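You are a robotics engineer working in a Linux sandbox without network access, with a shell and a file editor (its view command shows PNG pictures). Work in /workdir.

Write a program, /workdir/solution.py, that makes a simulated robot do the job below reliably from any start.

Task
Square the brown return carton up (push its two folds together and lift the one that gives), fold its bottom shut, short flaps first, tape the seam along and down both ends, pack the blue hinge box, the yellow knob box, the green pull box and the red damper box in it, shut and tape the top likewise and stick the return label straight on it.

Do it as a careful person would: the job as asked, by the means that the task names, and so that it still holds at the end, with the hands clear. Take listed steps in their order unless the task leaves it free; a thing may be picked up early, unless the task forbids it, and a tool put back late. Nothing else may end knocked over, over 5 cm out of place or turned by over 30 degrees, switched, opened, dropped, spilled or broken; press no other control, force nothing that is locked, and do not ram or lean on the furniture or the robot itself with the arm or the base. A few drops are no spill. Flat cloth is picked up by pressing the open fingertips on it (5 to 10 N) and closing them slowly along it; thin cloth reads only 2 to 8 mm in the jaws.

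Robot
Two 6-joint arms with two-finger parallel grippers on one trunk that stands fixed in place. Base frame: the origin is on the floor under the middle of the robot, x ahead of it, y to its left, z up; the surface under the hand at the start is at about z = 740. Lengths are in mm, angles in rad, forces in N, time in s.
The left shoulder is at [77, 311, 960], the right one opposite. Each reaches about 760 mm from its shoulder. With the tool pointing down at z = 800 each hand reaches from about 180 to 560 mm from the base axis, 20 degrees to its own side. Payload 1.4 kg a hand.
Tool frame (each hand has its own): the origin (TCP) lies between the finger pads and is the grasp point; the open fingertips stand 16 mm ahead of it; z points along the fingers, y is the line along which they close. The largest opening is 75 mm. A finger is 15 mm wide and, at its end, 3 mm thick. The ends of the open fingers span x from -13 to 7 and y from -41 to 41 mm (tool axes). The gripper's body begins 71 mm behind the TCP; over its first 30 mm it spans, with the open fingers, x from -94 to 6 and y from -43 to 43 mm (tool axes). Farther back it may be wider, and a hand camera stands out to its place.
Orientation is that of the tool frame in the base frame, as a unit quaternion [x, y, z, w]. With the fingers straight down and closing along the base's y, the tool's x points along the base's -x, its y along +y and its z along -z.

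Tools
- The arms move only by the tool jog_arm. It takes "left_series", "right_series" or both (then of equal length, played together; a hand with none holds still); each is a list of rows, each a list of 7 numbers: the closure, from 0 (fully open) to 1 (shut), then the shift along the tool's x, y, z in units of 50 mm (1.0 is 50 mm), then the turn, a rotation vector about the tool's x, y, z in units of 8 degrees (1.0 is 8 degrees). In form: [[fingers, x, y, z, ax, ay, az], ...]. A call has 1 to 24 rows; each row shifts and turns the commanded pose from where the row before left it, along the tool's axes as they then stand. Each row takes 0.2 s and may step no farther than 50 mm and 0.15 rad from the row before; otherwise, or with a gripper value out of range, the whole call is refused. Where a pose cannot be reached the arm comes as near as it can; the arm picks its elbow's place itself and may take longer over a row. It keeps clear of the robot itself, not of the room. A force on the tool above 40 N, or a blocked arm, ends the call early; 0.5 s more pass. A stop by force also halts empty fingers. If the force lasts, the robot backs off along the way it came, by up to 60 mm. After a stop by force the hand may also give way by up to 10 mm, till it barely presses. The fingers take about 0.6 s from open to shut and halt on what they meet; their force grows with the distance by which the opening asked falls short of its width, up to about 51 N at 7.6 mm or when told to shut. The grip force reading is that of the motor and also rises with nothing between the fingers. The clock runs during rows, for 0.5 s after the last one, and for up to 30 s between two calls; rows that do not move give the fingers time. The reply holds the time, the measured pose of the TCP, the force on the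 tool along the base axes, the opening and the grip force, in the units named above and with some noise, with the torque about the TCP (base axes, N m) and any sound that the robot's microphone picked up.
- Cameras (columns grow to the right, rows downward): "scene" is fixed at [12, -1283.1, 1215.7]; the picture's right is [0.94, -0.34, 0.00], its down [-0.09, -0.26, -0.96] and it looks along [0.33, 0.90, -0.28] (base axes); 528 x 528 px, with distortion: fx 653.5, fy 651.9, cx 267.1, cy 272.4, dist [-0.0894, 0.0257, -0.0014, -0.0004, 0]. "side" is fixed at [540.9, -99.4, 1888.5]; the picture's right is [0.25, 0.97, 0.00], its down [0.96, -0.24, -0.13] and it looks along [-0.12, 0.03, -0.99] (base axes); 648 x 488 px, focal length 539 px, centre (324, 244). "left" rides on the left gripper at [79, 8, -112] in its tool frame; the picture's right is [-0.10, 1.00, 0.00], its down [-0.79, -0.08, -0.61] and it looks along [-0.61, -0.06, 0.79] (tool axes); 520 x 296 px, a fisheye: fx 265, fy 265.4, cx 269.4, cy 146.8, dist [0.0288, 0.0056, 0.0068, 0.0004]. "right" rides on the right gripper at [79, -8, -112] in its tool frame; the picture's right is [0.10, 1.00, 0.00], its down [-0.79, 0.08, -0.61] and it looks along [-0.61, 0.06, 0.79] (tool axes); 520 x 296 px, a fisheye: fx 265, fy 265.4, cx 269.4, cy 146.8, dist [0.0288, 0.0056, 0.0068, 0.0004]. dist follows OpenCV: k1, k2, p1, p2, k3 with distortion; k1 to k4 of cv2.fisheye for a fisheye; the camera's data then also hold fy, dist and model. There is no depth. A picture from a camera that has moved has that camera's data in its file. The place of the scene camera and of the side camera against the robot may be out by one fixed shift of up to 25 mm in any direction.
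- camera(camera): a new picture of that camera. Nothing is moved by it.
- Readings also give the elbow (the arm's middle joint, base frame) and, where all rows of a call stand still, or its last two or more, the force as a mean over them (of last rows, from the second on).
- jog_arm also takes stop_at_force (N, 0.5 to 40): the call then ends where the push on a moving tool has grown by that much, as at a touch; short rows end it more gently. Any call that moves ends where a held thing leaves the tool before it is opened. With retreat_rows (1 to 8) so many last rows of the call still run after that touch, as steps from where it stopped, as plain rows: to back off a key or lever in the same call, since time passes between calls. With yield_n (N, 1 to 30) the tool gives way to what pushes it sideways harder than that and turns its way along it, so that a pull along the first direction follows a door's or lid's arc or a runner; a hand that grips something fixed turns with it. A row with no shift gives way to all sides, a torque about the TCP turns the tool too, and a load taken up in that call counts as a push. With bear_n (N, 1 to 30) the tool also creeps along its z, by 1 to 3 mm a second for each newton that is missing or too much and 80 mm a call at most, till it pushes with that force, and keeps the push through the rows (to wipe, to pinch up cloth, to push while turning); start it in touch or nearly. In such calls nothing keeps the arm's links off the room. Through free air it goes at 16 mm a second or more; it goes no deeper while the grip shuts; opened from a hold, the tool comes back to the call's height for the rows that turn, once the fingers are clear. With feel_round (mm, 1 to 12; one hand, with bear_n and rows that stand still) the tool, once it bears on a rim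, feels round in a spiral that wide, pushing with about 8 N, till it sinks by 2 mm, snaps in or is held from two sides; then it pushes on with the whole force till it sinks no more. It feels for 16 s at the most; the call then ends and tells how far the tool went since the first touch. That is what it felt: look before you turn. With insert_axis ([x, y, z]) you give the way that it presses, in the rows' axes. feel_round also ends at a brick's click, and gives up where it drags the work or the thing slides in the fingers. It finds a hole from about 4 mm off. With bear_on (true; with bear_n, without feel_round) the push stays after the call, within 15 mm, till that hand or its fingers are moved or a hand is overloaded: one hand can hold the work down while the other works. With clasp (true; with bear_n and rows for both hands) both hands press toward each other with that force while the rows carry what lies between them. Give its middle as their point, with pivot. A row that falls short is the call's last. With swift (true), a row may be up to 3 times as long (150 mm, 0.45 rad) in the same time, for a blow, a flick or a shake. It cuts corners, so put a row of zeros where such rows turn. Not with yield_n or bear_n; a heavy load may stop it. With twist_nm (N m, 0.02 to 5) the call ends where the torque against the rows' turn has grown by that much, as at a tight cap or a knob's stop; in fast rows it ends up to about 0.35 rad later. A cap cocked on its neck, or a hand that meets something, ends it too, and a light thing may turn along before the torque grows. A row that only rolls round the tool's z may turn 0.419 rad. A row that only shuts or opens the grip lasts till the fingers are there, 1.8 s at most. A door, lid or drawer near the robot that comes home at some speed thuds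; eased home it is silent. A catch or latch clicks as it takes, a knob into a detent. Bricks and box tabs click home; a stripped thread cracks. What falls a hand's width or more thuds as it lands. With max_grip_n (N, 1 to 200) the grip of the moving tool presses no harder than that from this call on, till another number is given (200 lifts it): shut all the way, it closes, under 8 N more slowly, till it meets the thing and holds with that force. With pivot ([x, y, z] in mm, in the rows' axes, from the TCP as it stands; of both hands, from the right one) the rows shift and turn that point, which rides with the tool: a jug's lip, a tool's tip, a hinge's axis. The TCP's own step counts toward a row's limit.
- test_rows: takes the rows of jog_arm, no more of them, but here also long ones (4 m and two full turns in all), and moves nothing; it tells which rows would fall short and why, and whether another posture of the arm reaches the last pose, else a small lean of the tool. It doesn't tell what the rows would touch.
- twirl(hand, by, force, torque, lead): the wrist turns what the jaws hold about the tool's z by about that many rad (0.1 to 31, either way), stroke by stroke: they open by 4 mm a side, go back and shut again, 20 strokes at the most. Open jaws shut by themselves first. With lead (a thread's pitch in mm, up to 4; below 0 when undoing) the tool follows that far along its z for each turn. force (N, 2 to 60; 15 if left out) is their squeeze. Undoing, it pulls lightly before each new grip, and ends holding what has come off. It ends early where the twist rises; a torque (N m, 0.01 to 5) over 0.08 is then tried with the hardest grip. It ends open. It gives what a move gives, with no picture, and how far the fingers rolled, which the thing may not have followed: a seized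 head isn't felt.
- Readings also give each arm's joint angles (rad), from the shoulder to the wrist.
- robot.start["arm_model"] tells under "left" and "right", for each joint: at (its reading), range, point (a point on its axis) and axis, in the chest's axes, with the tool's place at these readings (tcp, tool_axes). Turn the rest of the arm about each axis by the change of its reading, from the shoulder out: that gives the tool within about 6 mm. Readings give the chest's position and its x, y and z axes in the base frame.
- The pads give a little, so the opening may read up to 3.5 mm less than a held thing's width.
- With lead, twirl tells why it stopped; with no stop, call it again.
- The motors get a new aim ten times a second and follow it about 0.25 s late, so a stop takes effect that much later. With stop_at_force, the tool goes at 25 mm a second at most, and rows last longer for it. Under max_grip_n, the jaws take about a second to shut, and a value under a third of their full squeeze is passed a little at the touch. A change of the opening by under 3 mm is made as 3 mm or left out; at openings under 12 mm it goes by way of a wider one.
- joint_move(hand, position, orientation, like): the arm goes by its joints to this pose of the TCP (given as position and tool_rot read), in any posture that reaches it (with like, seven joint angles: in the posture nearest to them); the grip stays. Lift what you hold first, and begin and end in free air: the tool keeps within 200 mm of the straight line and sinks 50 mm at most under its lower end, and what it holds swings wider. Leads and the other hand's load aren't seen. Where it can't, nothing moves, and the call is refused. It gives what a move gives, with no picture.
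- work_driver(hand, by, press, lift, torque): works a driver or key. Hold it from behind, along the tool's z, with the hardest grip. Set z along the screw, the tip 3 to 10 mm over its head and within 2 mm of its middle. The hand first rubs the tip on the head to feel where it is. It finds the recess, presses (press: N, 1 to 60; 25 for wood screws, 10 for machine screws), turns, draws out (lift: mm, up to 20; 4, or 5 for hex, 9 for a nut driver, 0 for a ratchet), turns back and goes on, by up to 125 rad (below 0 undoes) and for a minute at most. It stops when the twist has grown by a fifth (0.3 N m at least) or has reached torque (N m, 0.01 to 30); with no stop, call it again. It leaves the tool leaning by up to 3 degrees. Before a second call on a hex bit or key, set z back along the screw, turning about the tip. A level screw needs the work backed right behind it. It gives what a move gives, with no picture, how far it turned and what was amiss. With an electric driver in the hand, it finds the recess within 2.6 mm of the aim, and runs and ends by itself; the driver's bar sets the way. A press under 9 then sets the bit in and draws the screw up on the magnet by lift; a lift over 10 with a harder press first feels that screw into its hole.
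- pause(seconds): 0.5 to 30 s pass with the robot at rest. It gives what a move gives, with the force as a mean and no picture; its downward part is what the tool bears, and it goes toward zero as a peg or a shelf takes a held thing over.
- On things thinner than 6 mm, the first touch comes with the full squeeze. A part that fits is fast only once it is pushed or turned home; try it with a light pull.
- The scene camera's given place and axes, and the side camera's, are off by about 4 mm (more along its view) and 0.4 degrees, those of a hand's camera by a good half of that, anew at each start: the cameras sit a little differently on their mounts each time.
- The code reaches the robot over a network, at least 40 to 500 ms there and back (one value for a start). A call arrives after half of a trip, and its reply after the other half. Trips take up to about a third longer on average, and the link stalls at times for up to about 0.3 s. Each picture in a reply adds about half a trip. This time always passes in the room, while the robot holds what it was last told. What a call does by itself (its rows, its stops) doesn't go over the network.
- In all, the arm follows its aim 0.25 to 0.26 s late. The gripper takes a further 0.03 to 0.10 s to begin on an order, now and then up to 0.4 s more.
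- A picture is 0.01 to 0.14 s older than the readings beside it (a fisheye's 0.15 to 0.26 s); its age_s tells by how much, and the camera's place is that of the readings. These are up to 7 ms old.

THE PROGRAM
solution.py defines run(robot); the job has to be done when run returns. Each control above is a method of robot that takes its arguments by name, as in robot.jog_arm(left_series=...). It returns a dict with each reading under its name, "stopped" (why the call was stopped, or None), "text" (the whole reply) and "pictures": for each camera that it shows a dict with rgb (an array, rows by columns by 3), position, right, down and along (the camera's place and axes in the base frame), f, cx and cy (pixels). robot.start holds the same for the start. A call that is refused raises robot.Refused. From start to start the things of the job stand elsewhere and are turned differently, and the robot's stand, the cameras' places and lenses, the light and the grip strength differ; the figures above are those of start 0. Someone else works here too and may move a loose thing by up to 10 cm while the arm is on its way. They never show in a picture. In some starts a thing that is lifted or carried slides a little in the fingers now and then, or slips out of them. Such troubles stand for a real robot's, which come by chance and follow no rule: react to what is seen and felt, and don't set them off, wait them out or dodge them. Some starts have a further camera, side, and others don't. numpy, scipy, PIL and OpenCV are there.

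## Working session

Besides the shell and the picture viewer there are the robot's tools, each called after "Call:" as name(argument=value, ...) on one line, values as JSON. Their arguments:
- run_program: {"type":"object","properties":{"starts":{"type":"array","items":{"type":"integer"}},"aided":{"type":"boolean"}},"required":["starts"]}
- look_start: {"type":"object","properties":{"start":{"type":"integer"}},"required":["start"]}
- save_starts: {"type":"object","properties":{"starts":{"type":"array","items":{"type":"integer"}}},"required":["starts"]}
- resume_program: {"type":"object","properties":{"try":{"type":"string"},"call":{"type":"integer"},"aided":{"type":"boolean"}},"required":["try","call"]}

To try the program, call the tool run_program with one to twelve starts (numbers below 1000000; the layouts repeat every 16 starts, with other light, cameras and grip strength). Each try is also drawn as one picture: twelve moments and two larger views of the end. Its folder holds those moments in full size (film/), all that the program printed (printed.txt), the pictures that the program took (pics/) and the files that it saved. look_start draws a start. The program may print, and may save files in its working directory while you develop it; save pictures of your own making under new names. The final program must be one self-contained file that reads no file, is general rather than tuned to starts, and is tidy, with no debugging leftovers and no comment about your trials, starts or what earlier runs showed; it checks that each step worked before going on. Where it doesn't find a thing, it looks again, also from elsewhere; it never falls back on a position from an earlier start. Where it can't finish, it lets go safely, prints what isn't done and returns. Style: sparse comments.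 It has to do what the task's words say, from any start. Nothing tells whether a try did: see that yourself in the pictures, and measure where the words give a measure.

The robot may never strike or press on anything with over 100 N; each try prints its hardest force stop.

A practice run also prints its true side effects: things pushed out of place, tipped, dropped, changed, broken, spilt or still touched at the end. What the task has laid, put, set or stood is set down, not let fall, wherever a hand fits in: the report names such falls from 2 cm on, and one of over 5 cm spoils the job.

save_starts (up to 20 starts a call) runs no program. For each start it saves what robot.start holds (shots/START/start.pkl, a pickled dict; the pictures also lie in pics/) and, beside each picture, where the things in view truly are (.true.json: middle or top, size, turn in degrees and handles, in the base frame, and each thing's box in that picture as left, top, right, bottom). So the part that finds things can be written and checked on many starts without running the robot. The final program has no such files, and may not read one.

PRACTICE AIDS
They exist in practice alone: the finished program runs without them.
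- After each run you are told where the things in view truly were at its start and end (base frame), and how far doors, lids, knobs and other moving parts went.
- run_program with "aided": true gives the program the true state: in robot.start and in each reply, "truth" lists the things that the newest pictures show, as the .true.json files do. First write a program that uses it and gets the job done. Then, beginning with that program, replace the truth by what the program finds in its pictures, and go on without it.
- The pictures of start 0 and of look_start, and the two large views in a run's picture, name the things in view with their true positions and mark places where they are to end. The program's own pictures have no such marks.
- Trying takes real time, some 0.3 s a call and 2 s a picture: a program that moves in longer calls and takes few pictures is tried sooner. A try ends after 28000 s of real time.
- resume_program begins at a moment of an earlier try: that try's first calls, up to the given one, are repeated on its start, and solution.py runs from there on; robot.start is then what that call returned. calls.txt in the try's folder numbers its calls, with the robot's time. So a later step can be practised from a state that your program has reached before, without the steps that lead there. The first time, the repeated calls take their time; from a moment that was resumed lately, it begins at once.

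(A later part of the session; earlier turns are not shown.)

```bash
cd /workdir; cat src/h_job.py src/i_tape.py
```

```text
# ---------------------------------------------------------------- the job

LOW_TIP, PIN_TIP = vec(0, -39, 16), vec(0, -3, 15)
LEGS, BASE = FLAP + WALL, WALL + CARD
LYING_FROM = 355
SLOTS = {'green': (-31, 12, 7), 'blue': (29, 12, 7), 'red': (-31, 12, 37), 'yellow': (29, 12, 45)}
LEG, END = 58, HALF_L + ROLLER_RADIUS
ALOFT = Aim(vec(330, 560, 1150), down(35, 50))
TAPE_SPOT, PACK_SPOT = place(428, -80, TABLE, 7), place(412, 30, TABLE, 7)


class Job(Eyes):
    def press(self, arm, aim, force):
        """Comes down on aim and tells the height at which it bears."""
        self.go(arm, aim, aim.push(-force * Z), step=4)
        return arm.pose(aim.at)[2]

    # squaring

    @staticmethod
    def pin(flat, y, z):
        return Aim(flat(0, y, z), flat.R @ down(0, 0, 35), PIN_TIP)

    @staticmethod
    def lifter(flat, angle, off=3, force=2):
        wall = Place(flat(110, -105, 0), flat.R @ turn(Y, -angle))
        return Aim(wall(np.interp(angle, (0, 50), (140, 128)), 0, -off), flat.R @ down(90, 0, 42), LOW_TIP,
                   force * wall.R[:, 2] - max(cos(angle), 0) * flat.R[:, 0])

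    def pin_flat(self, flat):
        """Sets the left fingertips on the ledge of the lower bottom flap."""
        left = self.left
        self.travel(left, self.pin(flat, -142, 40), 1)
        self.go(left, self.pin(flat, -142, 10), step=15)
        floor = self.press(left, self.pin(flat, -142, 0), 2) - TABLE
        pressed = self.press(left, self.pin(flat, -142, 0), 8)
        self.go(left, self.pin(flat, -142, 0), self.pin(flat, -142, floor + 9), self.pin(flat, -136, floor + 5), step=3)
        self.settle(left)
        self.go(left, self.pin(flat, -119, floor + 5), step=3)
        self.note('pin free', left.pose(PIN_TIP)[2] - TABLE - floor)
        return self.press(left, self.pin(flat, -119, floor + 3), 8) - pressed

    def square(self):
        left, right = self.arms
        flat = self.find_flat()
        start = self.lifter(flat, 0, 0, 0).push(NONE)
        outside = start.by(38 * flat.R[:, 0])
        self.travel(right, outside.by(60 * Z), 0)
        ledge = self.pin_flat(flat)
        self.note('ledge', ledge)
        flat = Place(flat(0, 4, 0), flat.R)
        self.go(right, outside.by(10 * Z), step=20)
        self.go(right, outside.push(-Z), start.push(-Z - flat.R[:, 0]), step=4)
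        self.go(right, *[self.lifter(flat, a) for a in range(4, 105, 5)], step=8)
        held = left.aim.about(PIN_TIP + 6 * X)
        leaning = held._replace(R=turn(flat.R[:, 1], -25) @ held.R)
        self.go(left, leaning, swing=4)
        self.go(right, *[self.lifter(flat, a, force=3) for a in range(110, 136, 5)], step=12)
        self.tell()
        self.wait(20)
        self.go(right, *[self.lifter(flat, a, 8, 0) for a in range(135, 60, -10)], self.lifter(flat, 55, 25, 0), step=15)
        loose = leaning.push(NONE)
        self.go(left, loose, loose.by(5 * Z), loose.by(flat.R @ vec(0, -25, 20)), step=12)
        self.carton_lies(place(*flat.p, flat.yaw + 90), LEGS)

    # turning the carton over

    def stand_up(self, length, spot):
        """Pinches the lying carton's upper flap and tips it away from the robot onto spot."""
        right = self.right
        lying = self.find_lying(length)
        first, last = lying((length + FLAP) / 2, 0, 0), spot(-HALF_W, 0, 0)

        def lifting(pitch, slant, y):
            part, aside, lift, bend = (np.interp(pitch, (0, 20, 35, 45, 70, 80, 90), column) for column in (
                (0, .18, .4, .55, 1, 1, 1), (0, 0, 0, .1, 1, 1, 1), (0, 0, 20, 35, 35, 12, 0), (15, 8, 5, 5, 5, 0, 0)))
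            R = turn(Z, lying.yaw + aside * wrap(spot.yaw - lying.yaw)) @ turn(Y, pitch)
            edge = first + lying.R @ ((last - first) @ lying.R * (part, aside, 0)) + lift * Z
            hinge = Place(edge + R @ vec(-length, y, 155), R @ turn(Y, bend))
            return Aim(hinge(28 - FLAP, 0, 0), hinge.R @ turn(Z, slant) @ frame(X, -Y))

        def way(grip):
            return [lifting(0, *grip).back(70)] + [lifting(pitch, *grip) for pitch in range(0, 91, 5)]

        aims = way(choose(product((35, 45, 25, 55), (0, -30)), lambda grip: self.ease(right, way(grip), 1, ['carton']),
                          15, -8, 'to stand the carton up'))
        self.travel(right, aims[0], .3)
        self.go(right, aims[1], step=10)
        self.grip(right, 1)
        self.st('pinched', right)
        self.go(right, *aims[2:], step=14, swing=5)
        self.grip(right, .5)
        self.go(right, aims[-1].back(70), step=14)
        self.carton_stands(spot, length, FLAP)

    def tip_over(self):
        """Clamps the carton between two fingertips and lets it swing over its far edge, away from the robot."""
        self.find_rim(LEGS, 90, 90)
        spot = self.carton
        edge = LYING_FROM - spot.p[0]

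        def clamp(*rows):
            return {arm: [Aim(spot(x * X + turn(Y, tilt) @ vec(-HALF_W - 48, arm.sign * (HALF_L + gap), 145)),
                              spot.R @ down(0, 12, -50 * arm.sign), vec(6, -3 * arm.sign, 15),
                              spot.R @ vec(0, -arm.sign * force, -weight)) for x, tilt, gap, force, weight in rows]
                    for arm in self.arms}

        for arm, (aim,) in clamp((HALF_W, 0, 35, 0, 0)).items():
            self.travel(arm, aim, 1)
        self.move(clamp((HALF_W, 0, 4, 0, 0), (HALF_W, 0, 0, 7, 0)), step=8)
        self.st('clamp', *self.arms); self.tell()
        self.move(clamp(*[(HALF_W, tilt, 0, 7, 0) for tilt in (2, 4, 7, 10, 14, 18, 22)], (edge, 22, 0, 7, 0)), step=14)
        self.tell()
        self.move(clamp(*[(edge, tilt, 0, 7, .8) for tilt in range(24, 91, 3)]), step=12)
        self.tell()
        self.move(clamp((edge, 90, 0, 0, 0), (edge, 90, 35, 0, 0)), step=12)
        self.carton_lies(Place(spot(edge + (BASE + FLAP) / 2, 0, 0), spot.R), BASE)

    def shove(self, arm, way):
        """Pushes the standing carton lengthwise with two spread fingertips."""
        spot = self.carton

        def pusher(part, gap=0):
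            R = spot.R @ down(-90 * arm.sign, 55)
            return Aim(spot(0, arm.sign * (HALF_L + gap), 62) + part * way, R, vec(-8, 0, 16))

        self.travel(arm, pusher(0, 30), 0)
        self.go(arm, pusher(0), step=10)
        self.follow({arm: [pusher(part) for part in np.linspace(0, 1, int(norm(way) / 12) + 2)[1:]] + [pusher(1)]},
                    gain=.4, most=5)
        self.go(arm, pusher(1, 35))

    # flaps

    def fold_short(self, height, left_most):
        """Bends the short flaps far enough in for them to stay level; the left one may meet the contents."""
        rim = self.find_rim(height, 0, 0)
        most = {self.left: left_most, self.right: 152}

        def pusher(arm, angle, off=0, force=0):
            hinge = flap(rim, LEFT if arm is self.left else RIGHT, angle)
            lean, early = np.interp(angle, (0, 100, 150), (50, 35, 26)), np.interp(angle, (25, 95), (1, 0))
            R = rim.R @ turn(Y, -30 * early) @ down(-90 * arm.sign, lean) @ turn(Z, -90 * early * arm.sign)
            return Aim(hinge(CARD + off + 2 * cos(angle), 0, 60), R, TIP, -force * hinge.R[:, 0])

        for arm in self.arms:
            self.travel(arm, pusher(arm, 0, 45), 1)
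        self.move({arm: [pusher(arm, 0, 8)] for arm in self.arms}, step=15)
        self.move({arm: [pusher(arm, min(a, most[arm]), 0, np.interp(a, (0, 20, 130, 150), (0, 3, 3, 5)))
                         for a in range(0, 153, 8)] for arm in self.arms}, step=12)
        self.st('short', *self.arms); self.tell()
        self.wait(25)
        self.move({arm: [pusher(arm, min(a, most[arm]), off) for a, off in ((140, 2), (110, 8), (95, 12), (95, 50))]
                   for arm in self.arms}, step=14)
        self.move({arm: [arm.aim.by(50 * arm.sign * rim.R[:, 1] + 55 * Z)] for arm in self.arms})
        self.tell()

    def fold_long(self, height):
        """Creases the near flap, then the far one; each hand in turn keeps the carton in place."""
        left, right = self.arms
        rim = self.find_rim(height, 90, 0)

        def pusher(arm, angle, y, off=0, force=0):
            hinge = flap(rim, FAR if arm is left else NEAR, angle)
            return Aim(hinge(CARD + off + 4 * cos(angle), y, 58), rim.R @ down(-90 * arm.sign, 45), TIP,
                       -force * hinge.R[:, 0])

        def pinch(angle, moment=0):
            hinge = flap(rim, FAR, angle)
            return Aim(hinge(CARD / 2, 78, 48), hinge.R @ down(-90, 55), torque=-moment * rim.R[:, 1])

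        astride = Aim(rim(HALF_W + 1 - 13, 66, -1), rim.R @ down(-90, 50), vec(6, 0, 16))
        self.travel(left, astride.by(rim.R @ vec(7, 20, 100)), .5)
        self.travel(right, pusher(right, 0, -45, 45))
        self.go(left, astride.by(rim.R @ vec(7, 12, 40)), astride.by(7 * rim.R[:, 0]).push(-1.5 * Z), step=12)
        left.closure = 1 - 26 / OPENING
        self.move({left: [astride.push(-1.5 * Z)], right: [pusher(right, 0, -45, 2)]}, step=10)
        self.follow({left: [astride] * 4})
        self.st('astride', *self.arms); self.tell()
        angles = range(0, 91, 5)
        force = {a: np.interp(a, (0, 10, 30, 60), (0, 7, 7, 5)) for a in angles}
        self.follow({left: [astride.push(-force[a] * cos(a) * rim.R[:, 0]) for a in angles],
                     right: [pusher(right, a, np.interp(a, (50, 90), (-45, -10)), 0, force[a]) for a in angles]}, gain=.5)
        self.st('near', *self.arms); self.tell()
        self.move({left: [astride], right: [pusher(right, 90, -10, 0, 14)]})
        self.go(left, pinch(0), step=12)
        self.grip(left, 1)
        self.go(left, *[pinch(a, min(.45, a * .04)) for a in range(0, 71, 10)], step=8, swing=4)
        self.tell()
        self.grip(left, .8)
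        self.go(left, pinch(70).back(50), step=15)
        over = pusher(left, 40, 45, 20)
        self.go(left, left.aim.by(70 * Z))
        left.closure = 1
        self.go(left, over.by(rim.R @ vec(0, 20, 20)), over)
        self.go(left, *[pusher(left, a, 45, 0, min(9, (a - 40) / 4)) for a in range(40, 91, 10)], step=8)
        self.tell()
        self.wait(10)
        self.move({arm: [pusher(arm, a, y, off) for a, off in ((90, 0), (75, 0), (60, 3), (40, 25))]
                   for arm, y in ((left, 45), (right, -10))}, step=12)
        self.move({arm: [arm.aim.back(50)] for arm in self.arms})
        self.carton_stands(self.carton, height, 55)
        self.tell()


    # the tape gun

    def take_gun(self, grip):
        right = self.right
        aim = grip.on(self.find_gun())
        self.travel(right, aim.by(80 * Z), .2)
        self.go(right, aim, step=15)
        self.settle(right)
        self.grip(right, 1)
        self.st('gun', right)
        right.hold(*grip.load)
        del self.room['gun']
        self.go(right, aim.by(90 * Z), step=12)

    def lay_gun(self, grip, gun):
        right = self.right
        aim = grip.on(gun)
        self.travel(right, aim.by(70 * Z), pace=.7)
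        self.go(right, aim.by(12 * Z), step=20)
        self.go(right, aim.by(-2 * Z), step=4)
        right.hold()
        self.go(right, aim)
        self.grip(right, .2)
        self.go(right, aim.by(80 * Z), step=25)
        self.gun_lies(gun)

    def gun_room(self, gun, keep=()):
        """How freely the gun would lie there."""
        balls = gun(GUN_BALLS[:, :3])
        blocks = [b for name, blocks in self.room.items() if name not in ('gun', 'table', 'robot') for b in blocks]
        return min(min((distance(balls, b) - GUN_BALLS[:, 3]).min() for b in [*blocks, *keep]),
                   self.inside_table(balls[3:]).min() - 25, self.inside_table(balls).min() + 20)

    def park_gun(self):
        """Lays the gun down turned, clear of the work, so that it can be taken with the camera toward its nose."""
        right = self.right
        self.gun_home = self.find_gun()
        self.carry_grip = grip = choose([GunGrip(-66, lean, False) for lean in (10, 20, 30)], lambda g: self.ease(
            right, [g.on(self.gun_home).by(z * Z) for z in (0, 90)], .2, ['gun'], tips=False), 12, -10, 'to take the gun')
        keep = [TAPE_SPOT.block((-105, -135, 0), (135, 260, 200))]

        def rate(gun):
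            room = self.gun_room(gun, keep)
            aims = [g.on(gun).by(z * Z) for g in (grip, TAPING) for z in (0, 90)]
            return room - 100 if room < 0 else min(room, self.ease(right, aims, .2, ['gun', 'table']))

        spots = sorted(product(range(200, 700, 20), range(-640, -200, 20), range(-140, -10, 10)),
                       key=lambda s: norm(vec(*s) - (330, -400, -80)))
        self.gun_park = choose((place(x, y, GUN_HEIGHT, yaw) for x, y, yaw in spots), rate, 18, 2, 'to lay the gun aside')
        self.note('park', self.gun_park.p, self.gun_park.yaw)
        self.take_gun(grip)
        self.lay_gun(grip, self.gun_park)

    def roll(self, top, *rows, hold=None):
        """Rolls through rows of y, z, steepness, facing and force; the left hand may hold against it."""
        paths = {self.right: [TAPING.rolling(top, *row) for row in ramp(*rows, step=(9, 7, 3, 30, 2.5))]}
        if hold:
            paths[self.left] = [hold.push(hold.force - .5 * aim.force) for aim in paths[self.right]]
        self.follow(paths, free=True)
        self.note('roller', I(top.local(self.right.pose(TAPING.roller))), rows[-1], self.right.pull, self.left.pull)

    def start_tape(self, height):
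        """Holds the flaps shut and tapes up the right end and onto the seam."""
        left, right = self.arms
        self.take_gun(TAPING)
        self.travel(right, TAPING.rolling(Place(self.carton(0, 0, height), self.carton.R), -230, 40, 70), pace=.7)
        rim = self.find_rim(height, 90, 50)

        def flatten(z, force=0):
            return Aim(rim(0, 10, z), rim.R @ down(-90, 45), vec(4, 0, 16), -force * Z)

        self.travel(left, flatten(80), .25)
        self.go(left, flatten(40), flatten(25, 8), step=8)
        left.closure = .5
        self.go(left, flatten(CARD, 14), flatten(CARD, 18), step=6)
        rim = self.find_rim(height, 90, 90)
        top = Place(rim(0, 0, CARD), rim.R)
        self.travel(right, TAPING.rolling(top, -END - 25, -LEG, 80), pace=.7)
        self.roll(top, (-END - 25, -LEG, 80, -90, 0), (-END - 3, -LEG, 80, -90, 0), (-END, -LEG, 80, -90, 6.5),
                  (-END, -12, 80, -90, 6.5), (-END, -4, 80, -90, 1), (-END + 3, 9, 80, -45, 1),
                  (-HALF_L + 4, 12, 78, 0, 3), (-HALF_L + 6, 12, 78, 0, 12), (-75, 12, 70, 0, 12))
        return top

    def tape_seam(self, top):
        left = self.left
        self.go(left, left.aim.push(NONE), left.aim.push(NONE).by(top.R @ vec(0, 60, 40)))
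        self.travel(left, ALOFT, 1)
        self.roll(top, (-75, 12, 70, 0, 12), (20, 12, 55, 0, 11), (HALF_L - 8, 12, 30, 0, 10), (HALF_L - 5, 12, 28, 0, 0),
                  (END, 14, 20, 45, 0), (END + 5, 0, 15, 90, 0))

    def end_tape(self, top):
        """Tapes down the left end while the left hand holds the carton, and cuts."""
        left, right = self.arms

        def way(steep):
            return [TAPING.rolling(top, END, z, steep) for z in (-10, -LEG)]

        low = choose(range(0, 21, 5), lambda steep: self.ease(right, way(steep), skip=['carton']), 12, -8, 'to end the tape')
        self.roll(top, (END + 5, 0, 15, 90, 0), (END + 5, -10, low, 90, 0))
        holds = [Aim(top(x, y, 0), down(yaw, lean, side), vec(3, 0, 16)) for y, yaw, lean, side, x in product(
            (20, -20), (-10, -40), (45, 35, 55), (0, -20), (0, 40))]
        hold = choose(holds, lambda a: min(3 * left.reach(a, a.by(30 * Z)), self.gaps(
            left, left.joints(a.by(-30 * Z)), 1, ['carton'], way(low)).min()), 40, 12, 'to hold the carton')
        self.note('hold', top.local(hold.point), I(hold.R[:, 2] * 100))
        self.travel(left, hold.by(35 * Z))
        self.go(left, hold.by(3 * Z), step=12)
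        self.follow({left: [hold.push(-force * Z) for force in (3, 7, 11, 11)]}, free=True)
        self.st('hold', left); self.tell('red tape gun'); self.call('camera', camera='scene')
        self.roll(top, (END + 5, -10, low, 90, 0), (END, -10, low, 90, 1), (END, -12, low, 90, 7),
                  (END, -LEG, low, 90, 7), (END, -LEG, low, 90, 0), hold=hold.push(-11 * Z))
        self.st('hold', left); self.tell('red tape gun'); self.call('camera', camera='scene')
        self.go(left, hold, hold.by(35 * Z))
        self.travel(left, ALOFT)

    def cut_tape(self, top):
        self.go(self.right, TAPING.rolling(top, END + 6, -LEG, 30), TAPING.rolling(top, END + 25, -LEG + 10, 55),
                TAPING.rolling(top, END + 90, 30, 55), step=15, swing=5)

    def tape(self, height):
        top = self.start_tape(height)
        self.tape_seam(top)
        self.end_tape(top)
        self.cut_tape(top)
        self.lay_gun(TAPING, self.gun_park)

    def return_gun(self):
        self.take_gun(self.carry_grip)
        self.lay_gun(self.carry_grip, self.gun_home)
```

```bash
cd /workdir; cat src/j_pack.py dev.py aid.py mock.py sv.py mk.py solution.py
```

```text
    # packing

    def box_grips(self, name, box):
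        """Ways to grip the box across its width, the plainest first, each as the tool's place in the box's frame."""
        length, width, height = BOXES[name]
        options = sorted(product((0, 10, 20, 30, 40, 48), (0, -8, 8), (0, .5)), key=lambda option: np.abs(option) @ (1, 4, 15))
        for (lean, side, off), flip in product(options, (0, 180)):
            R = turn(Z, flip)
            tip = R @ vec(-off * (length / 2 - 18), 0, max(height / 2 - 20, 9 + abs(side) / 2 - height / 2))
            yield Aim(box(tip), box.R @ R @ down(0, lean, side), TIP), max(1 - (width + 20) / OPENING, 0), lean == side == off == 0

    def box_room(self, name, box):
        """How freely the box would lie there."""
        length, width, _ = BOXES[name]
        spine = box(np.outer((-1, 0, 1), X) * (length - width + 10) / 2)
        blocks = [b for other, blocks in self.room.items() if other not in (name, 'table', 'robot') for b in blocks]
        return min(self.inside_table(spine).min(), *[distance(spine, b).min() for b in blocks]) - width / 2

    def take_box(self, name, box, aim, closure):
        """Grips and lifts the box; tells where it sits in the hand."""
        left, size = self.left, BOXES[name]
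        self.travel(left, aim.by(45 * Z).back(10), closure)
        self.go(left, aim.by(16 * Z).back(14), step=15)
        self.settle(left)
        self.st('over', left)
        self.go(left, aim, step=10)
        self.st('down', left)
        self.grip(left, 1, 14)
        self.st('box', left)
        if abs(left.opening - size[1]) > 12:
            raise Trouble(f'the {name} box was missed')
        hand = left.pose
        held = Place(hand.local(box.p), hand.R.T @ box.R)
        balls = [(*held(x, 0, 0), size[1] / 2) for x in np.linspace(-1, 1, 4) * (size[0] - size[1] + 10) / 2]
        left.hold(1.2, held.p, balls)
        del self.room[name]
        self.go(left, aim.by(45 * Z), step=12)
        return held

    def release_box(self, size):
        self.left.hold()
        self.grip(self.left, max(1 - (size[1] + 8) / OPENING, 0))

    def bring_near(self, name, box, aim, closure):
        """Moves the box to where the hand can take it from straight above."""
        left, size = self.left, BOXES[name]
        tool = Place(box.local(aim.point), box.R.T @ aim.R)

        def grip_at(spot):
            return Aim(spot(tool.p), spot.R @ tool.R, TIP)

        def rate(spot):
            aims = [grip_at(spot), Aim(spot(0, 0, size[2] / 2 - 20), down(heading(-grip_at(spot).R[:, 0])), TIP)]
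            room = self.box_room(name, spot) - 20
            return room - 100 if room < 0 else min(room, self.ease(left, aims, closure, [name, 'table']))

        ahead = 180 * (tool.R[0, 0] > 0)
        spots = [Place(left.base * (1, 1, 0) + turn(Z, a) @ vec(r, 0, box.p[2]), turn(Z, a + ahead))
                 for r, a in product(range(340, 470, 20), range(-30, 60, 5))]
        spot = choose(sorted(spots, key=lambda s: norm(s.p - box.p)), rate, 15, 0, f'to set the {name} box down')
        self.take_box(name, box, aim, closure)
        self.travel(left, grip_at(spot).by(40 * Z), pace=.7)
        self.go(left, grip_at(spot).by(-1 * Z), step=8)
        self.release_box(size)
        self.go(left, left.aim.by(45 * Z).back(10), step=15)
        self.box_lies(name, spot)

    def rake(self, name, box):
        """Hooks the fingertips over the box's far edge and draws it nearer."""
        left, size = self.left, BOXES[name]
        bearing = heading(box.p - left.base)
        slant = wrap(box.yaw + 90 - bearing, 180)
        across, toward = turn(Z, bearing + slant) @ X, turn(Z, bearing + slant / 2) @ -X

        def stroke(way, lean, part):
            hook = Aim(box.p + across * (size[1] / 2 + 14) + Z * (size[2] / 2 - 14 / np.tan(rad(lean))),
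                       down(bearing + part * slant, lean), vec(7, 0, 16))
            drawn = hook.by(toward * way)._replace(R=down(bearing + part * slant, max(lean - way / 5, 45)))
            return [hook.by(25 * Z + 25 * toward), hook.by(12 * Z), hook.push(-2 * Z), drawn.push(-2 * Z), drawn.by(40 * Z)]

        def rate(option):
            room = self.box_room(name, Place(box.p + toward * option[0], box.R))
            return min(room + 5, self.ease(left, stroke(*option), .6, [name], tips=False))

        aims = stroke(*choose(product((100, 70, 40), (45, 50, 55, 60, 64), (1, .5, 0)), rate, 3, -6, f'to draw the {name} box nearer'))
        self.note('rake', round(norm(aims[3].point - aims[2].point)), I(aims[0].R[:, 2] * 100))
        self.travel(left, aims[0], .6)
        self.go(left, aims[1], step=10)
        self.settle(left)
        self.go(left, *aims[2:], step=9)

    def put_in(self, name, held, slot):
        left, size = self.left, BOXES[name]
        spot = self.carton
        R = spot.R @ turn(Y, -6 * np.sign(slot[0])) @ turn(X, 3) @ turn(Z, -90 if held.R[0, 0] < 0 else 90) @ held.R.T
        across = turn(Z, heading(spot.p - left.base)) @ Y

        def over(z):
            return Aim(spot(*slot[:2], z + size[2] / 2), turn(across, -np.interp(z, (120, 200), (0, 10))) @ R, held.p)

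        self.travel(left, over(BASE + FLAP + 35), pace=.7)
        self.go(left, over(BASE + FLAP - 20), step=15)
        self.settle(left)
        self.go(left, over(120), over(slot[2] + 25), step=14)
        self.settle(left)
        self.go(left, over(slot[2] + 1), step=6)
        self.st('in', left); self.tell(name)
        self.release_box(size)
        self.go(left, over(120), over(BASE + FLAP + 35), step=20)
        self.tell(name)

    def get_ready(self, name):
        """Turns and moves the box until it is out of the way and can be taken from above; gives that grip."""
        left = self.left
        for _ in range(7):
            box = self.find_box(name)
            grip = next((g for g in self.box_grips(name, box) if left.reach(g[0], g[0].by(45 * Z)) > 2
                         and self.ease(left, [g[0]], g[1], [name, 'table']) > 0), None)
            self.note(name, I(box.p), round(box.yaw), grip and (I(grip[0].R[:, 2] * 100), grip[2]))
            if grip is None:
                self.rake(name, box)
            elif grip[2]:
                return box, grip[0], grip[1]
            else:
                self.bring_near(name, box, *grip[:2])
        raise Trouble(f'the {name} box cannot be got hold of')

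    def pack(self, name):
        self.find_rim(BASE, 0, 0)
        self.put_in(name, self.take_box(name, *self.get_ready(name)), SLOTS[name])

"""Development harness: logging, checkpoints, truth."""
import sys,pickle,os,glob,time,traceback
sys.path.insert(0,'/workdir')
import prog
from prog import *
np.set_printoptions(precision=1,suppress=True,linewidth=200)
I=lambda v: np.round(v).astype(int)
CAL={12:[-1.1,.14,.6,.95,-1.82,.4, .1,-.1,1.1,1.2,1.3,-4.8]}
STD=[h+'_'+k for h in ('left','right') for k in ('position','tool_rot','wrist_force','torque','opening','gripper_force','joint angles','elbow')]+['stopped','clock','chest position','chest axes','text','pictures','truth','sound']
class Dev:
    n=0; off=NONE; quiet=False; clock=0; keep=True
    def say(s,*a):
        with open('log.txt','a') as f: print(*a,file=f)
    def note(s,*a): s.say(f'[{s.n} {s.clock:.0f}s]',*a)
    def call(s,control,**args):
        r=super().call(control,**args); s.n+=1; s.clock=r.get('clock',s.clock); s.take(r)
        if control=='camera' and s.keep:
            c=dict(r['pictures'][args['camera']]); c.update(cam=args['camera'],n=s.n,truth=r.get('truth'))
            pickle.dump(c,open(f'shot_{s.n:04d}_{c["cam"]}.pkl','wb'))
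        extra=[f'{k[:24]}: {str(v)[:110]}' for k,v in r.items() if k not in STD and not any(w in k for w in ('allow a turn','taken','mean force','stops so far','stopped in')) and control!='camera']
        if extra or r.get('stopped'): s.note(r.get('stopped') or '',*extra)
        return r
    def take(s,r):
        if not hasattr(s,'T'): s.T={}
        for t in r.get('truth') or []:
            t=dict(t)
            for k in ('centre','top','pivot','handles'):
                if k in t: t[k]=np.array(t[k])-s.off
            s.T[t['name'].replace('brown return ','').replace('carton ','')]=t
    def st(s,tag,*arms):
        for a in arms: s.note(tag,a.name[0],I(a.pose(a.aim.at)),'miss',I(s.miss(a)),I(deg(rotvec(a.aim.R@a.pose.R.T))),'F',I(a.force),'o',round(a.opening))
    def tell(s,*names,cam='side',tag=''):
        if cam: s.call('camera',camera=cam)
        c=s.T['carton']; o=f"{tag} carton {I(c['centre'])} yaw {c['yaw']:.0f} tilt {c['tilt']} |"
        for n,t in sorted(s.T.items()):
            if 'now' in t and n!='back wall' and abs(t['now'])>.9: o+=' '+''.join(w[0] for w in n.split()[:2])+' %.0f'%t['now']
        for n in names:
            n=next((k for k in s.T if k.startswith(n+' ') and k.endswith('box')),n)
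            if n in s.T: o+=f" | {n} {I(s.T[n]['centre'])} {s.T[n].get('yaw')} {s.T[n].get('tilt')}"
        s.note(o)
    def save(s,name):
        s.wait(.5); d={k:v for k,v in s.__dict__.items() if k!='robot'}
        pickle.dump(d,open(f'ck_{name}.pkl','wb')); s.note('CHECKPOINT',name)
    def load(s,run,name):
        s.__dict__.update(pickle.load(open(glob.glob(f'/workdir/runs/{run}*/ck_{name}.pkl')[0],'rb')))
    def known(s,start=12):
        for a,o in zip(s.arms,rad(CAL[start]).reshape(2,6)): a.offset=o; a.rebase()
        s.off=vec(11,0,0); s.take(s.robot.start)
def guard(job,f):
    try: f(job)
    except Exception: job.note(traceback.format_exc()[-900:])
from dev import *
BOX={'blue hinge box':(100,55,38),'yellow knob box':(75,50,38),'green pull box':(125,40,30),'red damper box':(70,45,28)}
class Aid(Dev,Job):
    def things(s):
        s.tell(); s.call('camera',camera='scene')
        for n,d in BOX.items():
            t=s.T[n]; s.box_lies(n.split()[0],place(*t['centre'],t['yaw']))
        t=s.T['return label']; s.room['feeder']=[place(*t['centre'],t['yaw']).block((-60,-57,-75),(60,86,2))]
        s.room['card']=[place(770,50,740).block((0,-215,0),(200,215,290))]; s.edge=295
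        s.find_gun()
    def find_gun(s):
        s.tell(); t=s.T['red tape gun']; g=place(*t['centre'],t['yaw'])
        s.room['gun']=[g.block((-153,-29,-29),(-33,-5,20)),g.block((-40,-46,-29),(70,63,29)),g.block((70,-62,-29),(153,0,29))]; return g
    def inside_table(s,P): return np.minimum(P[...,0]-s.edge,P[...,1]+600)
    def find_flat(s):
        s.tell(); t=s.T['carton']; c=place(*t['centre'][:2],740,t['yaw']); s.room['carton']=[c.block((-112,-128,0),(262,128,12))]; return c
    def body(s):
        s.tell(); s.call('camera',camera='scene'); return (s.T['carton']['centre']+s.T['back wall']['centre'])/2,wrap(s.T['carton']['yaw']+90,180)
    def find_lying(s,length):
        m,yaw=s.body(); c=place(*m[:2],740,yaw); c=Place(c(-(76-(length-101))/2,0,0),c.R); s.carton_lies(c,length); return c
    def find_rim(s,height,short,long):
        m,yaw=s.body(); s.carton_stands(place(*m[:2],740,yaw),height,76*cos(min(short,long))+4); return place(*m[:2],740+height,yaw)
    def find_box(s,n):
        s.tell(); s.call('camera',camera='scene'); t=s.T[[k for k in BOX if k.startswith(n)][0]]; b=place(*t['centre'],t['yaw']); s.box_lies(n,b); return b
"""Kinematic stand-in: runs the job on believed places, reports reach and collision trouble."""
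from dev import *
import tr,inspect
BOX={'blue hinge box':(100,55,38),'yellow knob box':(75,50,38),'green pull box':(125,40,30),'red damper box':(70,45,28)}
class Fake:
    class Refused(Exception): pass
    def __init__(s,st): s.start=pickle.load(open(f'/workdir/shots/{st}/start.pkl','rb'))
class Mock(Job):
    t=0; verbose=1
    def __init__(s,st):
        super().__init__(Fake(st)); s.T={**tr.truth(st+16),**tr.truth(st)}; s.bad=[]
        s.T.setdefault('red tape gun',dict(centre=[{1:592,2:668}.get(st,0),{1:-197,2:-168}.get(st,0),769],yaw={1:0,2:8}.get(st,0)))
    def note(s,*a):
        if s.verbose>1: print('  ',*a)
    def st(s,*a,**k): pass
    tell=save=st
    def call(s,c,**a): s.t+=a.get('seconds',.3); return {}
    def play(s,paths,**o):
        n=max(map(len,paths.values())); s.t+=.2*n+.8*(n//24+1); worst={}
        for i in range(n):
            for arm,p in paths.items():
                a=arm.aim=p[min(i,len(p)-1)]; arm.aim_q=q=arm.joints(a); arm.told_q=q-arm.error(q); arm.told=Place(*arm.chain(arm.told_q,True)[:2]); arm.sent=arm.told
            for arm in paths:
                q=arm.aim_q; names=[k for k,b in s.room.items() for _ in b]+['shoulder','other']; g=s.gaps(arm,q); g[list(FINGER_ENDS)]+=8
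                if len(arm.balls): g[-len(arm.balls):,names.index('table')]+=40
                vals={'reach':(arm.leeway(q)-1,I(deg(q)))}
                for k in set(names)-{'carton'}: c=g[:,[n_==k for n_ in names]]; vals[k]=(c.min()-(4 if k=='robot' else 0),c.min(1).argmin())
                for k,v in vals.items():
                    if v[0]<worst.get((arm.name,k),(0,))[0]: worst[arm.name,k]=v
        if worst:
            fr=[f for f in inspect.stack() if f.function not in ('play','move','go','follow','grip','settle','roll','press','travel')][0]
            m=f'{fr.function}:{fr.lineno} '+' '.join(f'{a[0]}/{k} {v[0]:.0f} {v[1]}' for (a,k),v in worst.items())
            if m not in s.bad[-3:]: s.bad.append(m); s.verbose and print(m)
    def route(s,arm,goal,skip):
        names=[k for k,b in s.room.items() if k not in skip for _ in b]+['shoulder','other']
        g=s.gaps(arm,np.array([arm.q,goal]),skip=skip)
        for e in (0,1):
            for j,k in enumerate(names):
                if g[e,:,j].min()<2:
                    fr=[f for f in inspect.stack() if f.function not in ('route','travel')][0]
                    m=f'{fr.function}:{fr.lineno} travel {arm.name} {("starts","ends")[e]} in {k} {g[e,:,j].min():.0f} ball {g[e,:,j].argmin()}'; s.bad.append(m); s.verbose and print(m)
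        return super().route(arm,goal,skip)
    def things(s):
        s.boxes={}
        for n,d in BOX.items():
            t=s.T[n]; s.box_lies(n.split()[0],place(*t['centre'],t['yaw']))
        t=s.T['return label']; s.label=place(*t['centre'],t['yaw']); s.room['feeder']=[s.label.block((-60,-40,-75),(60,86,2))]
        s.room['card']=[place(790,50,740).block((0,-215,0),(200,215,290))]; s.edge=250
        t=s.T['red tape gun']; s.gun_lies(place(*t['centre'],t['yaw'])); t=s.T['brown return carton']; s.flat=place(*t['centre'][:2],740,t['yaw'])
    def gun_lies(s,g): s.gun=g; super().gun_lies(g)
    def find_gun(s): return s.gun
    def inside_table(s,P): return np.minimum(P[...,0]-s.edge,P[...,1]+640)
    def find_flat(s): s.room['carton']=[s.flat.block((-112,-128,0),(262,128,12))]; return s.flat
    def find_lying(s,l): return s.carton
    def find_rim(s,h,short,long): s.carton_stands(s.carton,h,76*cos(min(short,long))+4); return Place(s.carton(0,0,h),s.carton.R)
    def box_lies(s,n,b): s.boxes[n]=b; super().box_lies(n,b)
    def find_box(s,n): return s.boxes[n]
    def take_box(s,n,*a): s.left.opening=BOXES[n][1]; return super().take_box(n,*a)
    def rake(s,n,b):
        super().rake(n,b); s.box_lies(n,Place(s.left.aim.point*(1,1,0)+b.p*Z-40*unit((b.p-s.left.base)*(1,1,0)),b.R))
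    def shove(s,arm,way): super().shove(arm,way); s.carton=Place(s.carton.p+way,s.carton.R)
from dev import *
import warnings; warnings.simplefilter('ignore')
def load(st):
    f=f'/workdir/v/sv{st}.pkl'
    if os.path.exists(f): return pickle.load(open(f,'rb'))
    arms,V,T,s0=pickle.load(open(sorted(glob.glob(f'/workdir/runs/*_start{st}/survey.pkl'))[-1],'rb'))
    T['pts']=calibrate(arms,V); whiten(V)
    pickle.dump((arms,V,T,s0),open(f,'wb')); return arms,V,T,s0
def grid(ims,cols,sc=1,rgb=True):
    ims=[cv2.resize(np.clip(i,0,255).astype('u1'),None,fx=sc,fy=sc,interpolation=cv2.INTER_AREA if sc<1 else cv2.INTER_CUBIC) for i in ims]
    ims=[np.dstack([i]*3) if i.ndim==2 else i for i in ims]
    while len(ims)%cols: ims.append(ims[0]*0)
    cv2.imwrite('/workdir/v/a.png',np.vstack([np.hstack(ims[i:i+cols]) for i in range(0,len(ims),cols)])[:,:,::-1])
def sample(v,P,img=None):
    uv=v.project(P).astype('f4'); c=cv2.remap((v.rgb if img is None else img).astype('f4'),uv[...,0],uv[...,1],cv2.INTER_LINEAR)
    ok=cv2.remap(v.free,uv[...,0],uv[...,1],cv2.INTER_NEAREST)>0
    c[~ok]=np.nan; return c
def ortho(V,pl,z,hx,hy,res=.6,el=.6,far=520):
    a,b=np.mgrid[hy:-hy:-res,-hx:hx:res]; G=pl(np.stack([b,a,a*0],-1)); G[...,2]=z
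    S=np.array([sample(v,G) for v in V if unit(v.eye.p-G.mean((0,1)))[2]>el and norm(v.eye.p-pl.p)<far])
    M=np.nan_to_num(np.nanmedian(S,0))
    for x in range(-(hx//50)*50,hx,50): M[:8,int((x+hx)/res)]=(0,255,0) if x else (255,0,0)
    for y in range(-(hy//50)*50,hy,50): M[min(int((hy-y)/res),len(M)-1),:8]=(0,255,0) if y else (255,0,0)
    return M
P=lambda t: place(*t['centre'],t['yaw'])
def overlay(v,pl,size=70,sc=4,col=(0,255,255),all_=False):
    c=v.project(pl.reshape(-1,3).mean(0)); w,h=(size if isinstance(size,tuple) else (size,size)); x0,y0=int(c[0]-w/2),int(c[1]-h/2)
    im=np.pad(v.rgb,((400,400),(400,400),(0,0)))[max(y0+400,0):y0+400+h,max(x0+400,0):x0+400+w]
    if im.shape[:2]!=(h,w): return np.zeros((int(h*sc),int(w*sc),3),'u1')
    im=cv2.resize(im,None,fx=sc,fy=sc,interpolation=cv2.INTER_CUBIC)
    W=(CORNERS[:,None]+np.linspace(0,1,9)[:,None]*SIDES[:,None]).reshape(-1,3); Q=(W@pl).reshape(-1,3)
    vis=depth(v.eye.p,unit(Q-v.eye.p),pl)>norm(Q-v.eye.p,axis=1)-3
    for p in ((v.project(Q[vis|all_])-(x0,y0)+.5)*sc-.5): cv2.circle(im,np.round(p).astype(int).tolist(),1,col,-1)
    return im
import glob,sys
src=''.join(open(f).read() for f in sorted(glob.glob('/workdir/src/[a-y]_*.py')))
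open('/workdir/prog.py','w').write(src+'\nI=lambda v: np.round(v).astype(int)\n')
import sys; sys.path.insert(0,'/workdir')
from aid import *
def main(b):
    b.keep=False; b.take(b.robot.start)
    b.room['unseen']=[place(0,0,TABLE).block((160,-900,0),(1200,900,110)),place(0,0,TABLE).block((560,-900,0),(1200,900,320))]
    b.rest(*b.arms[::-1]); V=b.sweep(b.left)+b.sweep(b.right)
    pickle.dump((b.arms,V,b.T,b.robot.start),open('survey.pkl','wb'))
    t=time.process_time(); n=calibrate(b.arms,V); b.note(n,time.process_time()-t,*[deg(a.offset) for a in b.arms])
def run(robot): guard(Aid(robot),main)
```

```bash
cd /workdir; cat t.py; echo ------; cat t2.py; echo -----; cat tr.py ll; cat sheet.py crop.py; ls runs | tail -20
```

```text
from sv import *
np.set_printoptions(precision=1)
COL={'red':(1.0,-.25),'blue':(-.67,-.75),'green':(-1.0,.5),'yellow':(.03,1.1)}
def hue(c):
    c=unit(vec(*c))
    return lambda t: np.clip((t[...,1:]@c-1.5*np.abs(t[...,1:]@(c[1],-c[0]))-.08)*4,0,1)*np.clip(2*t[...,0]+3.4,0,1)*(np.clip(2*t[...,0]+3,0,1) if c[1]<-.5 else 1)
NAME={'blue':'blue hinge box','yellow':'yellow knob box','green':'green pull box','red':'red damper box'}
def ring(d):
    return np.array([plate((-d[0]/2,s*d[1]/2,0),d[0]*X,-s*4*Y) for s in (1,-1)]+[plate((s*d[0]/2,-d[1]/2,0),d[1]*Y,-s*4*X) for s in (1,-1)])
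def disc(c,r): return np.array([place(*c,a)(plate((-r*cos(15),-r*sin(15),0),2*r*cos(15)*X,2*r*sin(15)*Y)) for a in range(0,180,30)])
FLAT=np.vstack([solid((-111,-126.5,0),(110,126.5,3.5)),solid((110,-123,2),(261,123,7)),solid((-111,-123,4),(38,123,9.5)),solid((42,-126.5,8),(261,126.5,12))])
GUN=np.vstack([solid((-153,-28,10),(-33,-6,48)),disc((15,8.5,55),36)])
def near(V,p,n=10): return sorted([v for v in V if v.sample(v.free,v.project(vec([[*p[:2],760]]).reshape(1,1,3)))[1].all()],key=lambda v:norm(v.eye.p-(*p[:2],760))/unit(v.eye.p-(*p[:2],760))[2])[:n]
def lay(pl): return lambda x:place(x[0],x[1],TABLE+x[3],x[2])(pl)
for st in range(16,24):
    arms,V,T,s0=load(st); F=[]
    bare=mosaic(V,0,lambda t:np.exp(-(t**2)@vec(30,150,150)))
    tb=spotted(bare,plate((-340,-600,0),680*X,1200*Y)[None],np.arange(-12,12.1,1),1)[0]; on=(np.abs(place(*tb[:2],0,tb[2]).local(GRID))[...,:2]<(350,610)).all(-1)
    brown=mosaic(V,6,lambda t:np.exp(-((t-(-.32,.11,.2))**2)@vec(15,150,80)))
    S=spotted(brown*on,FLAT,range(-135,45,3),1); x,q=fit(near(V,S[0],14),lay(FLAT),[np.r_[s,0] for s in S],(12,12,4,6),vec(-2,3,3)); F.append(('carton',x,q,S[0],360))
    red=mosaic(V,50,hue(COL['red']))*on; S=spotted(red,GUN,range(0,360,5),1); x,q=fit(near(V,S[0]),lay(GUN),[np.r_[s,0] for s in S],(12,12,6,6),vec(0,3,-3)); F.append(('red tape gun',x,q,S[0],360))
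    on&=(np.abs(place(*x[:2],0,x[2]).local(GRID))[...,:2]>(175,70)).any(-1)
    for n,d in BOXES.items():
        S=spotted(mosaic(V,d[2],hue(COL[n]))**.5*on,ring(d),range(0,180,10),3)
        x,q=fit(near(V,S[0]),lay(solid(-d/2*(1,1,0),d*(.5,.5,1))),[np.r_[s,0] for s in S],(15,15,12,6),np.r_[0,unit(vec(*COL[n]))]*5); F.append((NAME[n],x,q,S[0],180))
    fd=solid((-60,-59,0),(60,59,75)); S=spotted(mosaic(V,60,lambda t:np.clip(-2*t[...,0]-1.2,0,1)*(t[...,1]<.05))*on,fd,range(-135,-45,5),2)
    x,q=fit(near(V,S[0]),lay(fd),[np.r_[s,0] for s in S],(25,25,12,6),vec(-1.5,-1,-1)); F.append(('label feeder',x,q,S[0],90))
    A=np.array([f[1][:2] for f in F]); B=np.array([T[f[0]]['centre'][:2] for f in F]); a,b=A-A.mean(0),B-B.mean(0); th=np.arctan2(np.sum(b[:,0]*a[:,1]-b[:,1]*a[:,0]),np.sum(a*b))
    E=a-b@turn(Z,deg(th))[:2,:2].T; print(st,'table',tb,'shift',A.mean(0)-B.mean(0),'rot %.1f'%deg(th))
    print('   ',' | '.join('%s %.1f %.1f y%.1f z%.1f q%.2f'%(f[0][:6],*e,wrap(f[1][2]-T[f[0]]['yaw']-deg(th),f[4]),f[1][3],f[2]) for f,e in zip(F,E)))
------
from sv import *
np.set_printoptions(precision=1)
COL={'red':(1.0,-.25),'blue':(-.67,-.75),'green':(-1.0,.5),'yellow':(.03,1.1)}
def hue(c):
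    c=unit(vec(*c))
    return lambda t: np.clip((t[...,1:]@c-1.5*np.abs(t[...,1:]@(c[1],-c[0]))-.08)*4,0,1)*np.clip(2*t[...,0]+3.4,0,1)*(np.clip(2*t[...,0]+3,0,1) if c[1]<-.5 else 1)
NAME={'blue':'blue hinge box','yellow':'yellow knob box','green':'green pull box','red':'red damper box'}
def ring(d):
    return np.array([plate((-d[0]/2,s*d[1]/2,0),d[0]*X,-s*4*Y) for s in (1,-1)]+[plate((s*d[0]/2,-d[1]/2,0),d[1]*Y,-s*4*X) for s in (1,-1)])
def disc(c,r): return np.array([place(*c,a)(plate((-r*cos(15),-r*sin(15),0),2*r*cos(15)*X,2*r*sin(15)*Y)) for a in range(0,180,30)])
FLAT=np.vstack([solid((-111,-126.5,0),(110,126.5,3.5)),solid((110,-123,2),(261,123,7)),solid((-111,-123,4),(38,123,9.5)),solid((42,-126.5,8),(261,126.5,12))])
GUN=np.vstack([solid((-153,-28,10),(-33,-6,48)),disc((15,8.5,55),36)])
def near(V,p,n=10): return sorted([v for v in V if v.sample(v.free,v.project(vec([[*p[:2],760]]).reshape(1,1,3)))[1].all()],key=lambda v:norm(v.eye.p-(*p[:2],760))/unit(v.eye.p-(*p[:2],760))[2])[:n]
def lay(pl): return lambda x:place(x[0],x[1],TABLE+x[3],x[2])(pl)
ims=[]; R={k:[] for k in ('gun','feeder','label','card')}
for st in range(16,24):
    arms,V,T,s0=load(st); F=[]
    bare=mosaic(V,0,lambda t:np.exp(-(t**2)@vec(30,150,150)))
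    tb=spotted(bare,plate((-340,-600,0),680*X,1200*Y)[None],np.arange(-12,12.1,1),1)[0]; on=(np.abs(place(*tb[:2],0,tb[2]).local(GRID))[...,:2]<(350,610)).all(-1)
    brown=mosaic(V,6,lambda t:np.exp(-((t-(-.32,.11,.2))**2)@vec(15,150,80)))
    S=spotted(brown*on,FLAT,range(-135,45,3),1); x,q=fit(near(V,S[0],14),lay(FLAT),[np.r_[s,0] for s in S],(12,12,4,6),vec(-2,3,3)); F.append(('carton',x,q,S[0],360))
    red=mosaic(V,50,hue(COL['red']))*on; S=spotted(red,GUN,range(0,360,5),1); x,q=fit(near(V,S[0]),lay(GUN),[np.r_[s,0] for s in S],(12,12,6,6),vec(0,3,-3)); F.append(('red tape gun',x,q,S[0],360))
    on&=(np.abs(place(*x[:2],0,x[2]).local(GRID))[...,:2]>(175,70)).any(-1)
    for n,d in BOXES.items():
        S=spotted(mosaic(V,d[2],hue(COL[n]))**.5*on,ring(d),range(0,180,15),12)
        x,q=fit(near(V,S[0]),lay(solid(-d/2*(1,1,0),d*(.5,.5,1))),[np.r_[s,0] for s in S],(15,15,12,6),np.r_[0,unit(vec(*COL[n]))]*5); F.append((NAME[n],x,q,S[0],180))
    fd=solid((-60,-59,0),(60,59,75)); S=spotted(mosaic(V,60,lambda t:np.clip(-2*t[...,0]-1.2,0,1)*(t[...,1]<.05))*on,fd,range(-135,-45,5),2)
    x,q=fit(near(V,S[0]),lay(fd),[np.r_[s,0] for s in S],(25,25,12,6),vec(-1.5,-1,-1)); F.append(('label feeder',x,q,S[0],90))
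    F=[F[0]]+F[2:6]
    A=np.array([f[1][:2] for f in F]); B=np.array([T[f[0]]['centre'][:2] for f in F]); a,b=A-A.mean(0),B-B.mean(0); th=deg(np.arctan2(np.sum(b[:,0]*a[:,1]-b[:,1]*a[:,0]),np.sum(a*b)))
    E=a-b@turn(Z,th)[:2,:2].T; dz=np.median([f[1][3] for f in F])
    print(st,'rot %.1f'%th,' | '.join('%s %.1f %.1f y%.1f z%.1f q%.2f'%(f[0][:6],*e,wrap(f[1][2]-T[f[0]]['yaw']-th,f[4]),f[1][3],f[2]) for f,e in zip(F,E)))
    W=Place(np.r_[A.mean(0),dz]-turn(Z,th)@np.r_[B.mean(0),0],turn(Z,th)); at=lambda n:place(*W(*T[n]['centre'][:2],740),T[n]['yaw']+th)
    g=at('red tape gun'); x,q=fit(near(V,g.p),lambda x:g(np.vstack([solid(x[[0,1,2]],x[[3,4,5]]),disc(x[6:9],x[9])])),[(-153,-28,10,-33,-6,48,15,8.5,55,36)],[2]*3+[4]*7,vec(0,3,-3)); R['gun'].append(np.r_[x,q*100])
    g=at('label feeder'); x,q=fit(near(V,g.p),lambda x:g(solid(np.r_[x[:2],0],x[2:])),[(-55,-52,55,57,73)],[6]*5,vec(-1.5,-1,-1)); R['feeder'].append(np.r_[x,q*100])
    g=at('return label'); x,q=fit(near(V,g.p),lambda x:g(plate((x[0],x[1],x[4]),(x[2]-x[0])*X,(x[3]-x[1])*Y+(x[5]-x[4])*Z)[None]),[(-38,-57,38,38,75,75)],[3]*6,vec(2,-1,-2)); R['label'].append(np.r_[x,q*100])
    white=mosaic(V,20,lambda t:np.exp(-((t-(0,-.05,-.13))**2)@vec(8,200,200)))*on
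    S=spotted(white,plate((0,-212,0),120*X,424*Y)[None],range(-20,21,2),1)[0]
    x,q=fit(near(V,S+(30,0,0),14),lambda x:place(*x[:2],740+dz,x[2])(plate((0,-x[3],x[6]),x[4]*X+x[5]*Z,2*x[3]*Y)[None]),[(S[0]+k,*S[1:],212,l,h,3) for k in (0,-20) for l,h in ((130,270),(170,250),(90,290),(200,220))],[20,20,4,8,20,20,3],vec(1,-3,-5)); R['card'].append(np.r_[x,q*100,S])
    ims+=[overlay(v,place(*x[:2],740+dz,x[2])(plate((0,-x[3],x[6]),x[4]*X+x[5]*Z,2*x[3]*Y)[None]),300,.75,(255,0,255)) for v in near(V,S+(30,0,0),4)]
for k,r in R.items(): print(k); print(np.array(r)); print(np.median(r,0))
grid(ims,8)
-----
from lib import *
import glob,warnings; warnings.simplefilter('ignore')
def truth(st):
    T={}
    for f in glob.glob(f'shots/{st}/pics/*.true.json'):
        d=json.load(open(f))
        for t in (d if isinstance(d,list) else d.get('things',[])): T[t['name']]=t
    return T
if __name__=='__main__':
  for st in range(16):
    T=truth(st); out=[]
    for n in ('blue hinge box','yellow knob box','green pull box','red damper box'):
        if n not in T: out.append('--'); continue
        t=T[n]; c=A(*t['centre']); best=None
        for lean in (0,10,20,30,40,50,60):
            for side in (0,-10,10,-20,20):
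              for yaw in (t['yaw'],t['yaw']+180):
                m=min(cik('left',c+Z*z,down(yaw,lean,side))[1] for z in (5,50))
                cost=lean+5*abs(side)
                if m>2 and (best is None or cost<best[0]): best=(cost,lean,side)
        az=deg(np.arctan2(c[1]-300,c[0]-60))
        out.append('(%d,%d) r%d d%d %s'%(c[0],c[1],np.hypot(c[0]-60,c[1]-300),(t['yaw']-az+90)%180-90,best and best[1:]))
    print(st,' | '.join(out), '| lab',I(T['return label']['centre'][:2]),T['return label']['yaw'])
#!/bin/bash
cat $(ls -d /workdir/runs/$1* | tail -1)/log.txt | grep -v '^ *[~^]\+ *$' | sed 's/  */ /g; s/\[ /[/g; s/bb 9[01] //; s/fb 9[01] //; s/lb 9[0-4] //; s/rb 9[0-4] //; s/tilt 90 //' | awk '{k=$0; sub(/^\[[^]]*\]/,"",k); if(k!=p) print; p=k}' | cut -c1-200
import sys,glob,cv2,pickle,numpy as np
# sheet.py run cols scale [pattern...]
import os; os.path.exists("/workdir/v/a.png") and os.remove("/workdir/v/a.png")
run=sorted(glob.glob('/workdir/runs/'+sys.argv[1].replace('L','')+'*'))[-1]; cols=int(sys.argv[2]); sc=float(sys.argv[3])
fs=[]
for p in sys.argv[4:] or ['']:
    fs+=sorted(glob.glob(f'{run}/film/{p[1:]}*.png')) if p.startswith('f') else sorted(glob.glob(f'{run}/shot_*{p}*.pkl'))
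ims=[]
for f in fs:
    im=cv2.imread(f) if f.endswith('png') else pickle.load(open(f,'rb'))['rgb'][:,:,::-1].copy()
    im=cv2.resize(im,None,fx=sc,fy=sc,interpolation=cv2.INTER_CUBIC if sc>1 else cv2.INTER_AREA)
    cv2.putText(im,f.split('/')[-1].replace('shot_','')[:-4],(3,15),0,.5,(0,255,0),2); ims.append(im)
rows=[]
for i in range(0,len(ims),cols):
    r=ims[i:i+cols]; H=max(x.shape[0] for x in r)
    rows.append(np.hstack([np.pad(x,((0,H-x.shape[0]),(0,0),(0,0))) for x in r]))
W=max(r.shape[1] for r in rows)
cv2.imwrite('/workdir/v/a.png',np.vstack([np.pad(r,((0,0),(0,W-r.shape[1]),(0,0))) for r in rows]))
import sys,glob,cv2,pickle,os,numpy as np
# crop.py run cols scale x0 y0 x1 y1 patterns
os.path.exists("/workdir/v/a.png") and os.remove("/workdir/v/a.png")
run=sorted(glob.glob('/workdir/runs/'+sys.argv[1].replace('L','')+'*'))[-1]; cols=int(sys.argv[2]); sc=float(sys.argv[3]); x0,y0,x1,y1=map(int,sys.argv[4:8])
ims=[]
for p in sys.argv[8:]:
  for f in sorted(glob.glob(f'{run}/shot_*{p}*.pkl')):
    im=pickle.load(open(f,'rb'))['rgb'][y0:y1,x0:x1,::-1]; im=(255*(im/255)**.65).astype('u1')
    im=cv2.resize(im,None,fx=sc,fy=sc,interpolation=cv2.INTER_CUBIC); cv2.putText(im,f.split('shot_')[1][:5],(3,15),0,.5,(0,255,0),1); ims.append(im)
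while len(ims)%cols: ims.append(ims[0]*0)
cv2.imwrite('/workdir/v/a.png',np.vstack([np.hstack(ims[i:i+cols]) for i in range(0,len(ims),cols)]))
065_start12
066_start12
067_start12
068_start12
069_start12
070_start12
071_start12
072_start12
073_start12
074_start12
075_start12
076_start12
077_start16
077_start17
077_start18
077_start19
077_start20
077_start21
077_start22
077_start23
```

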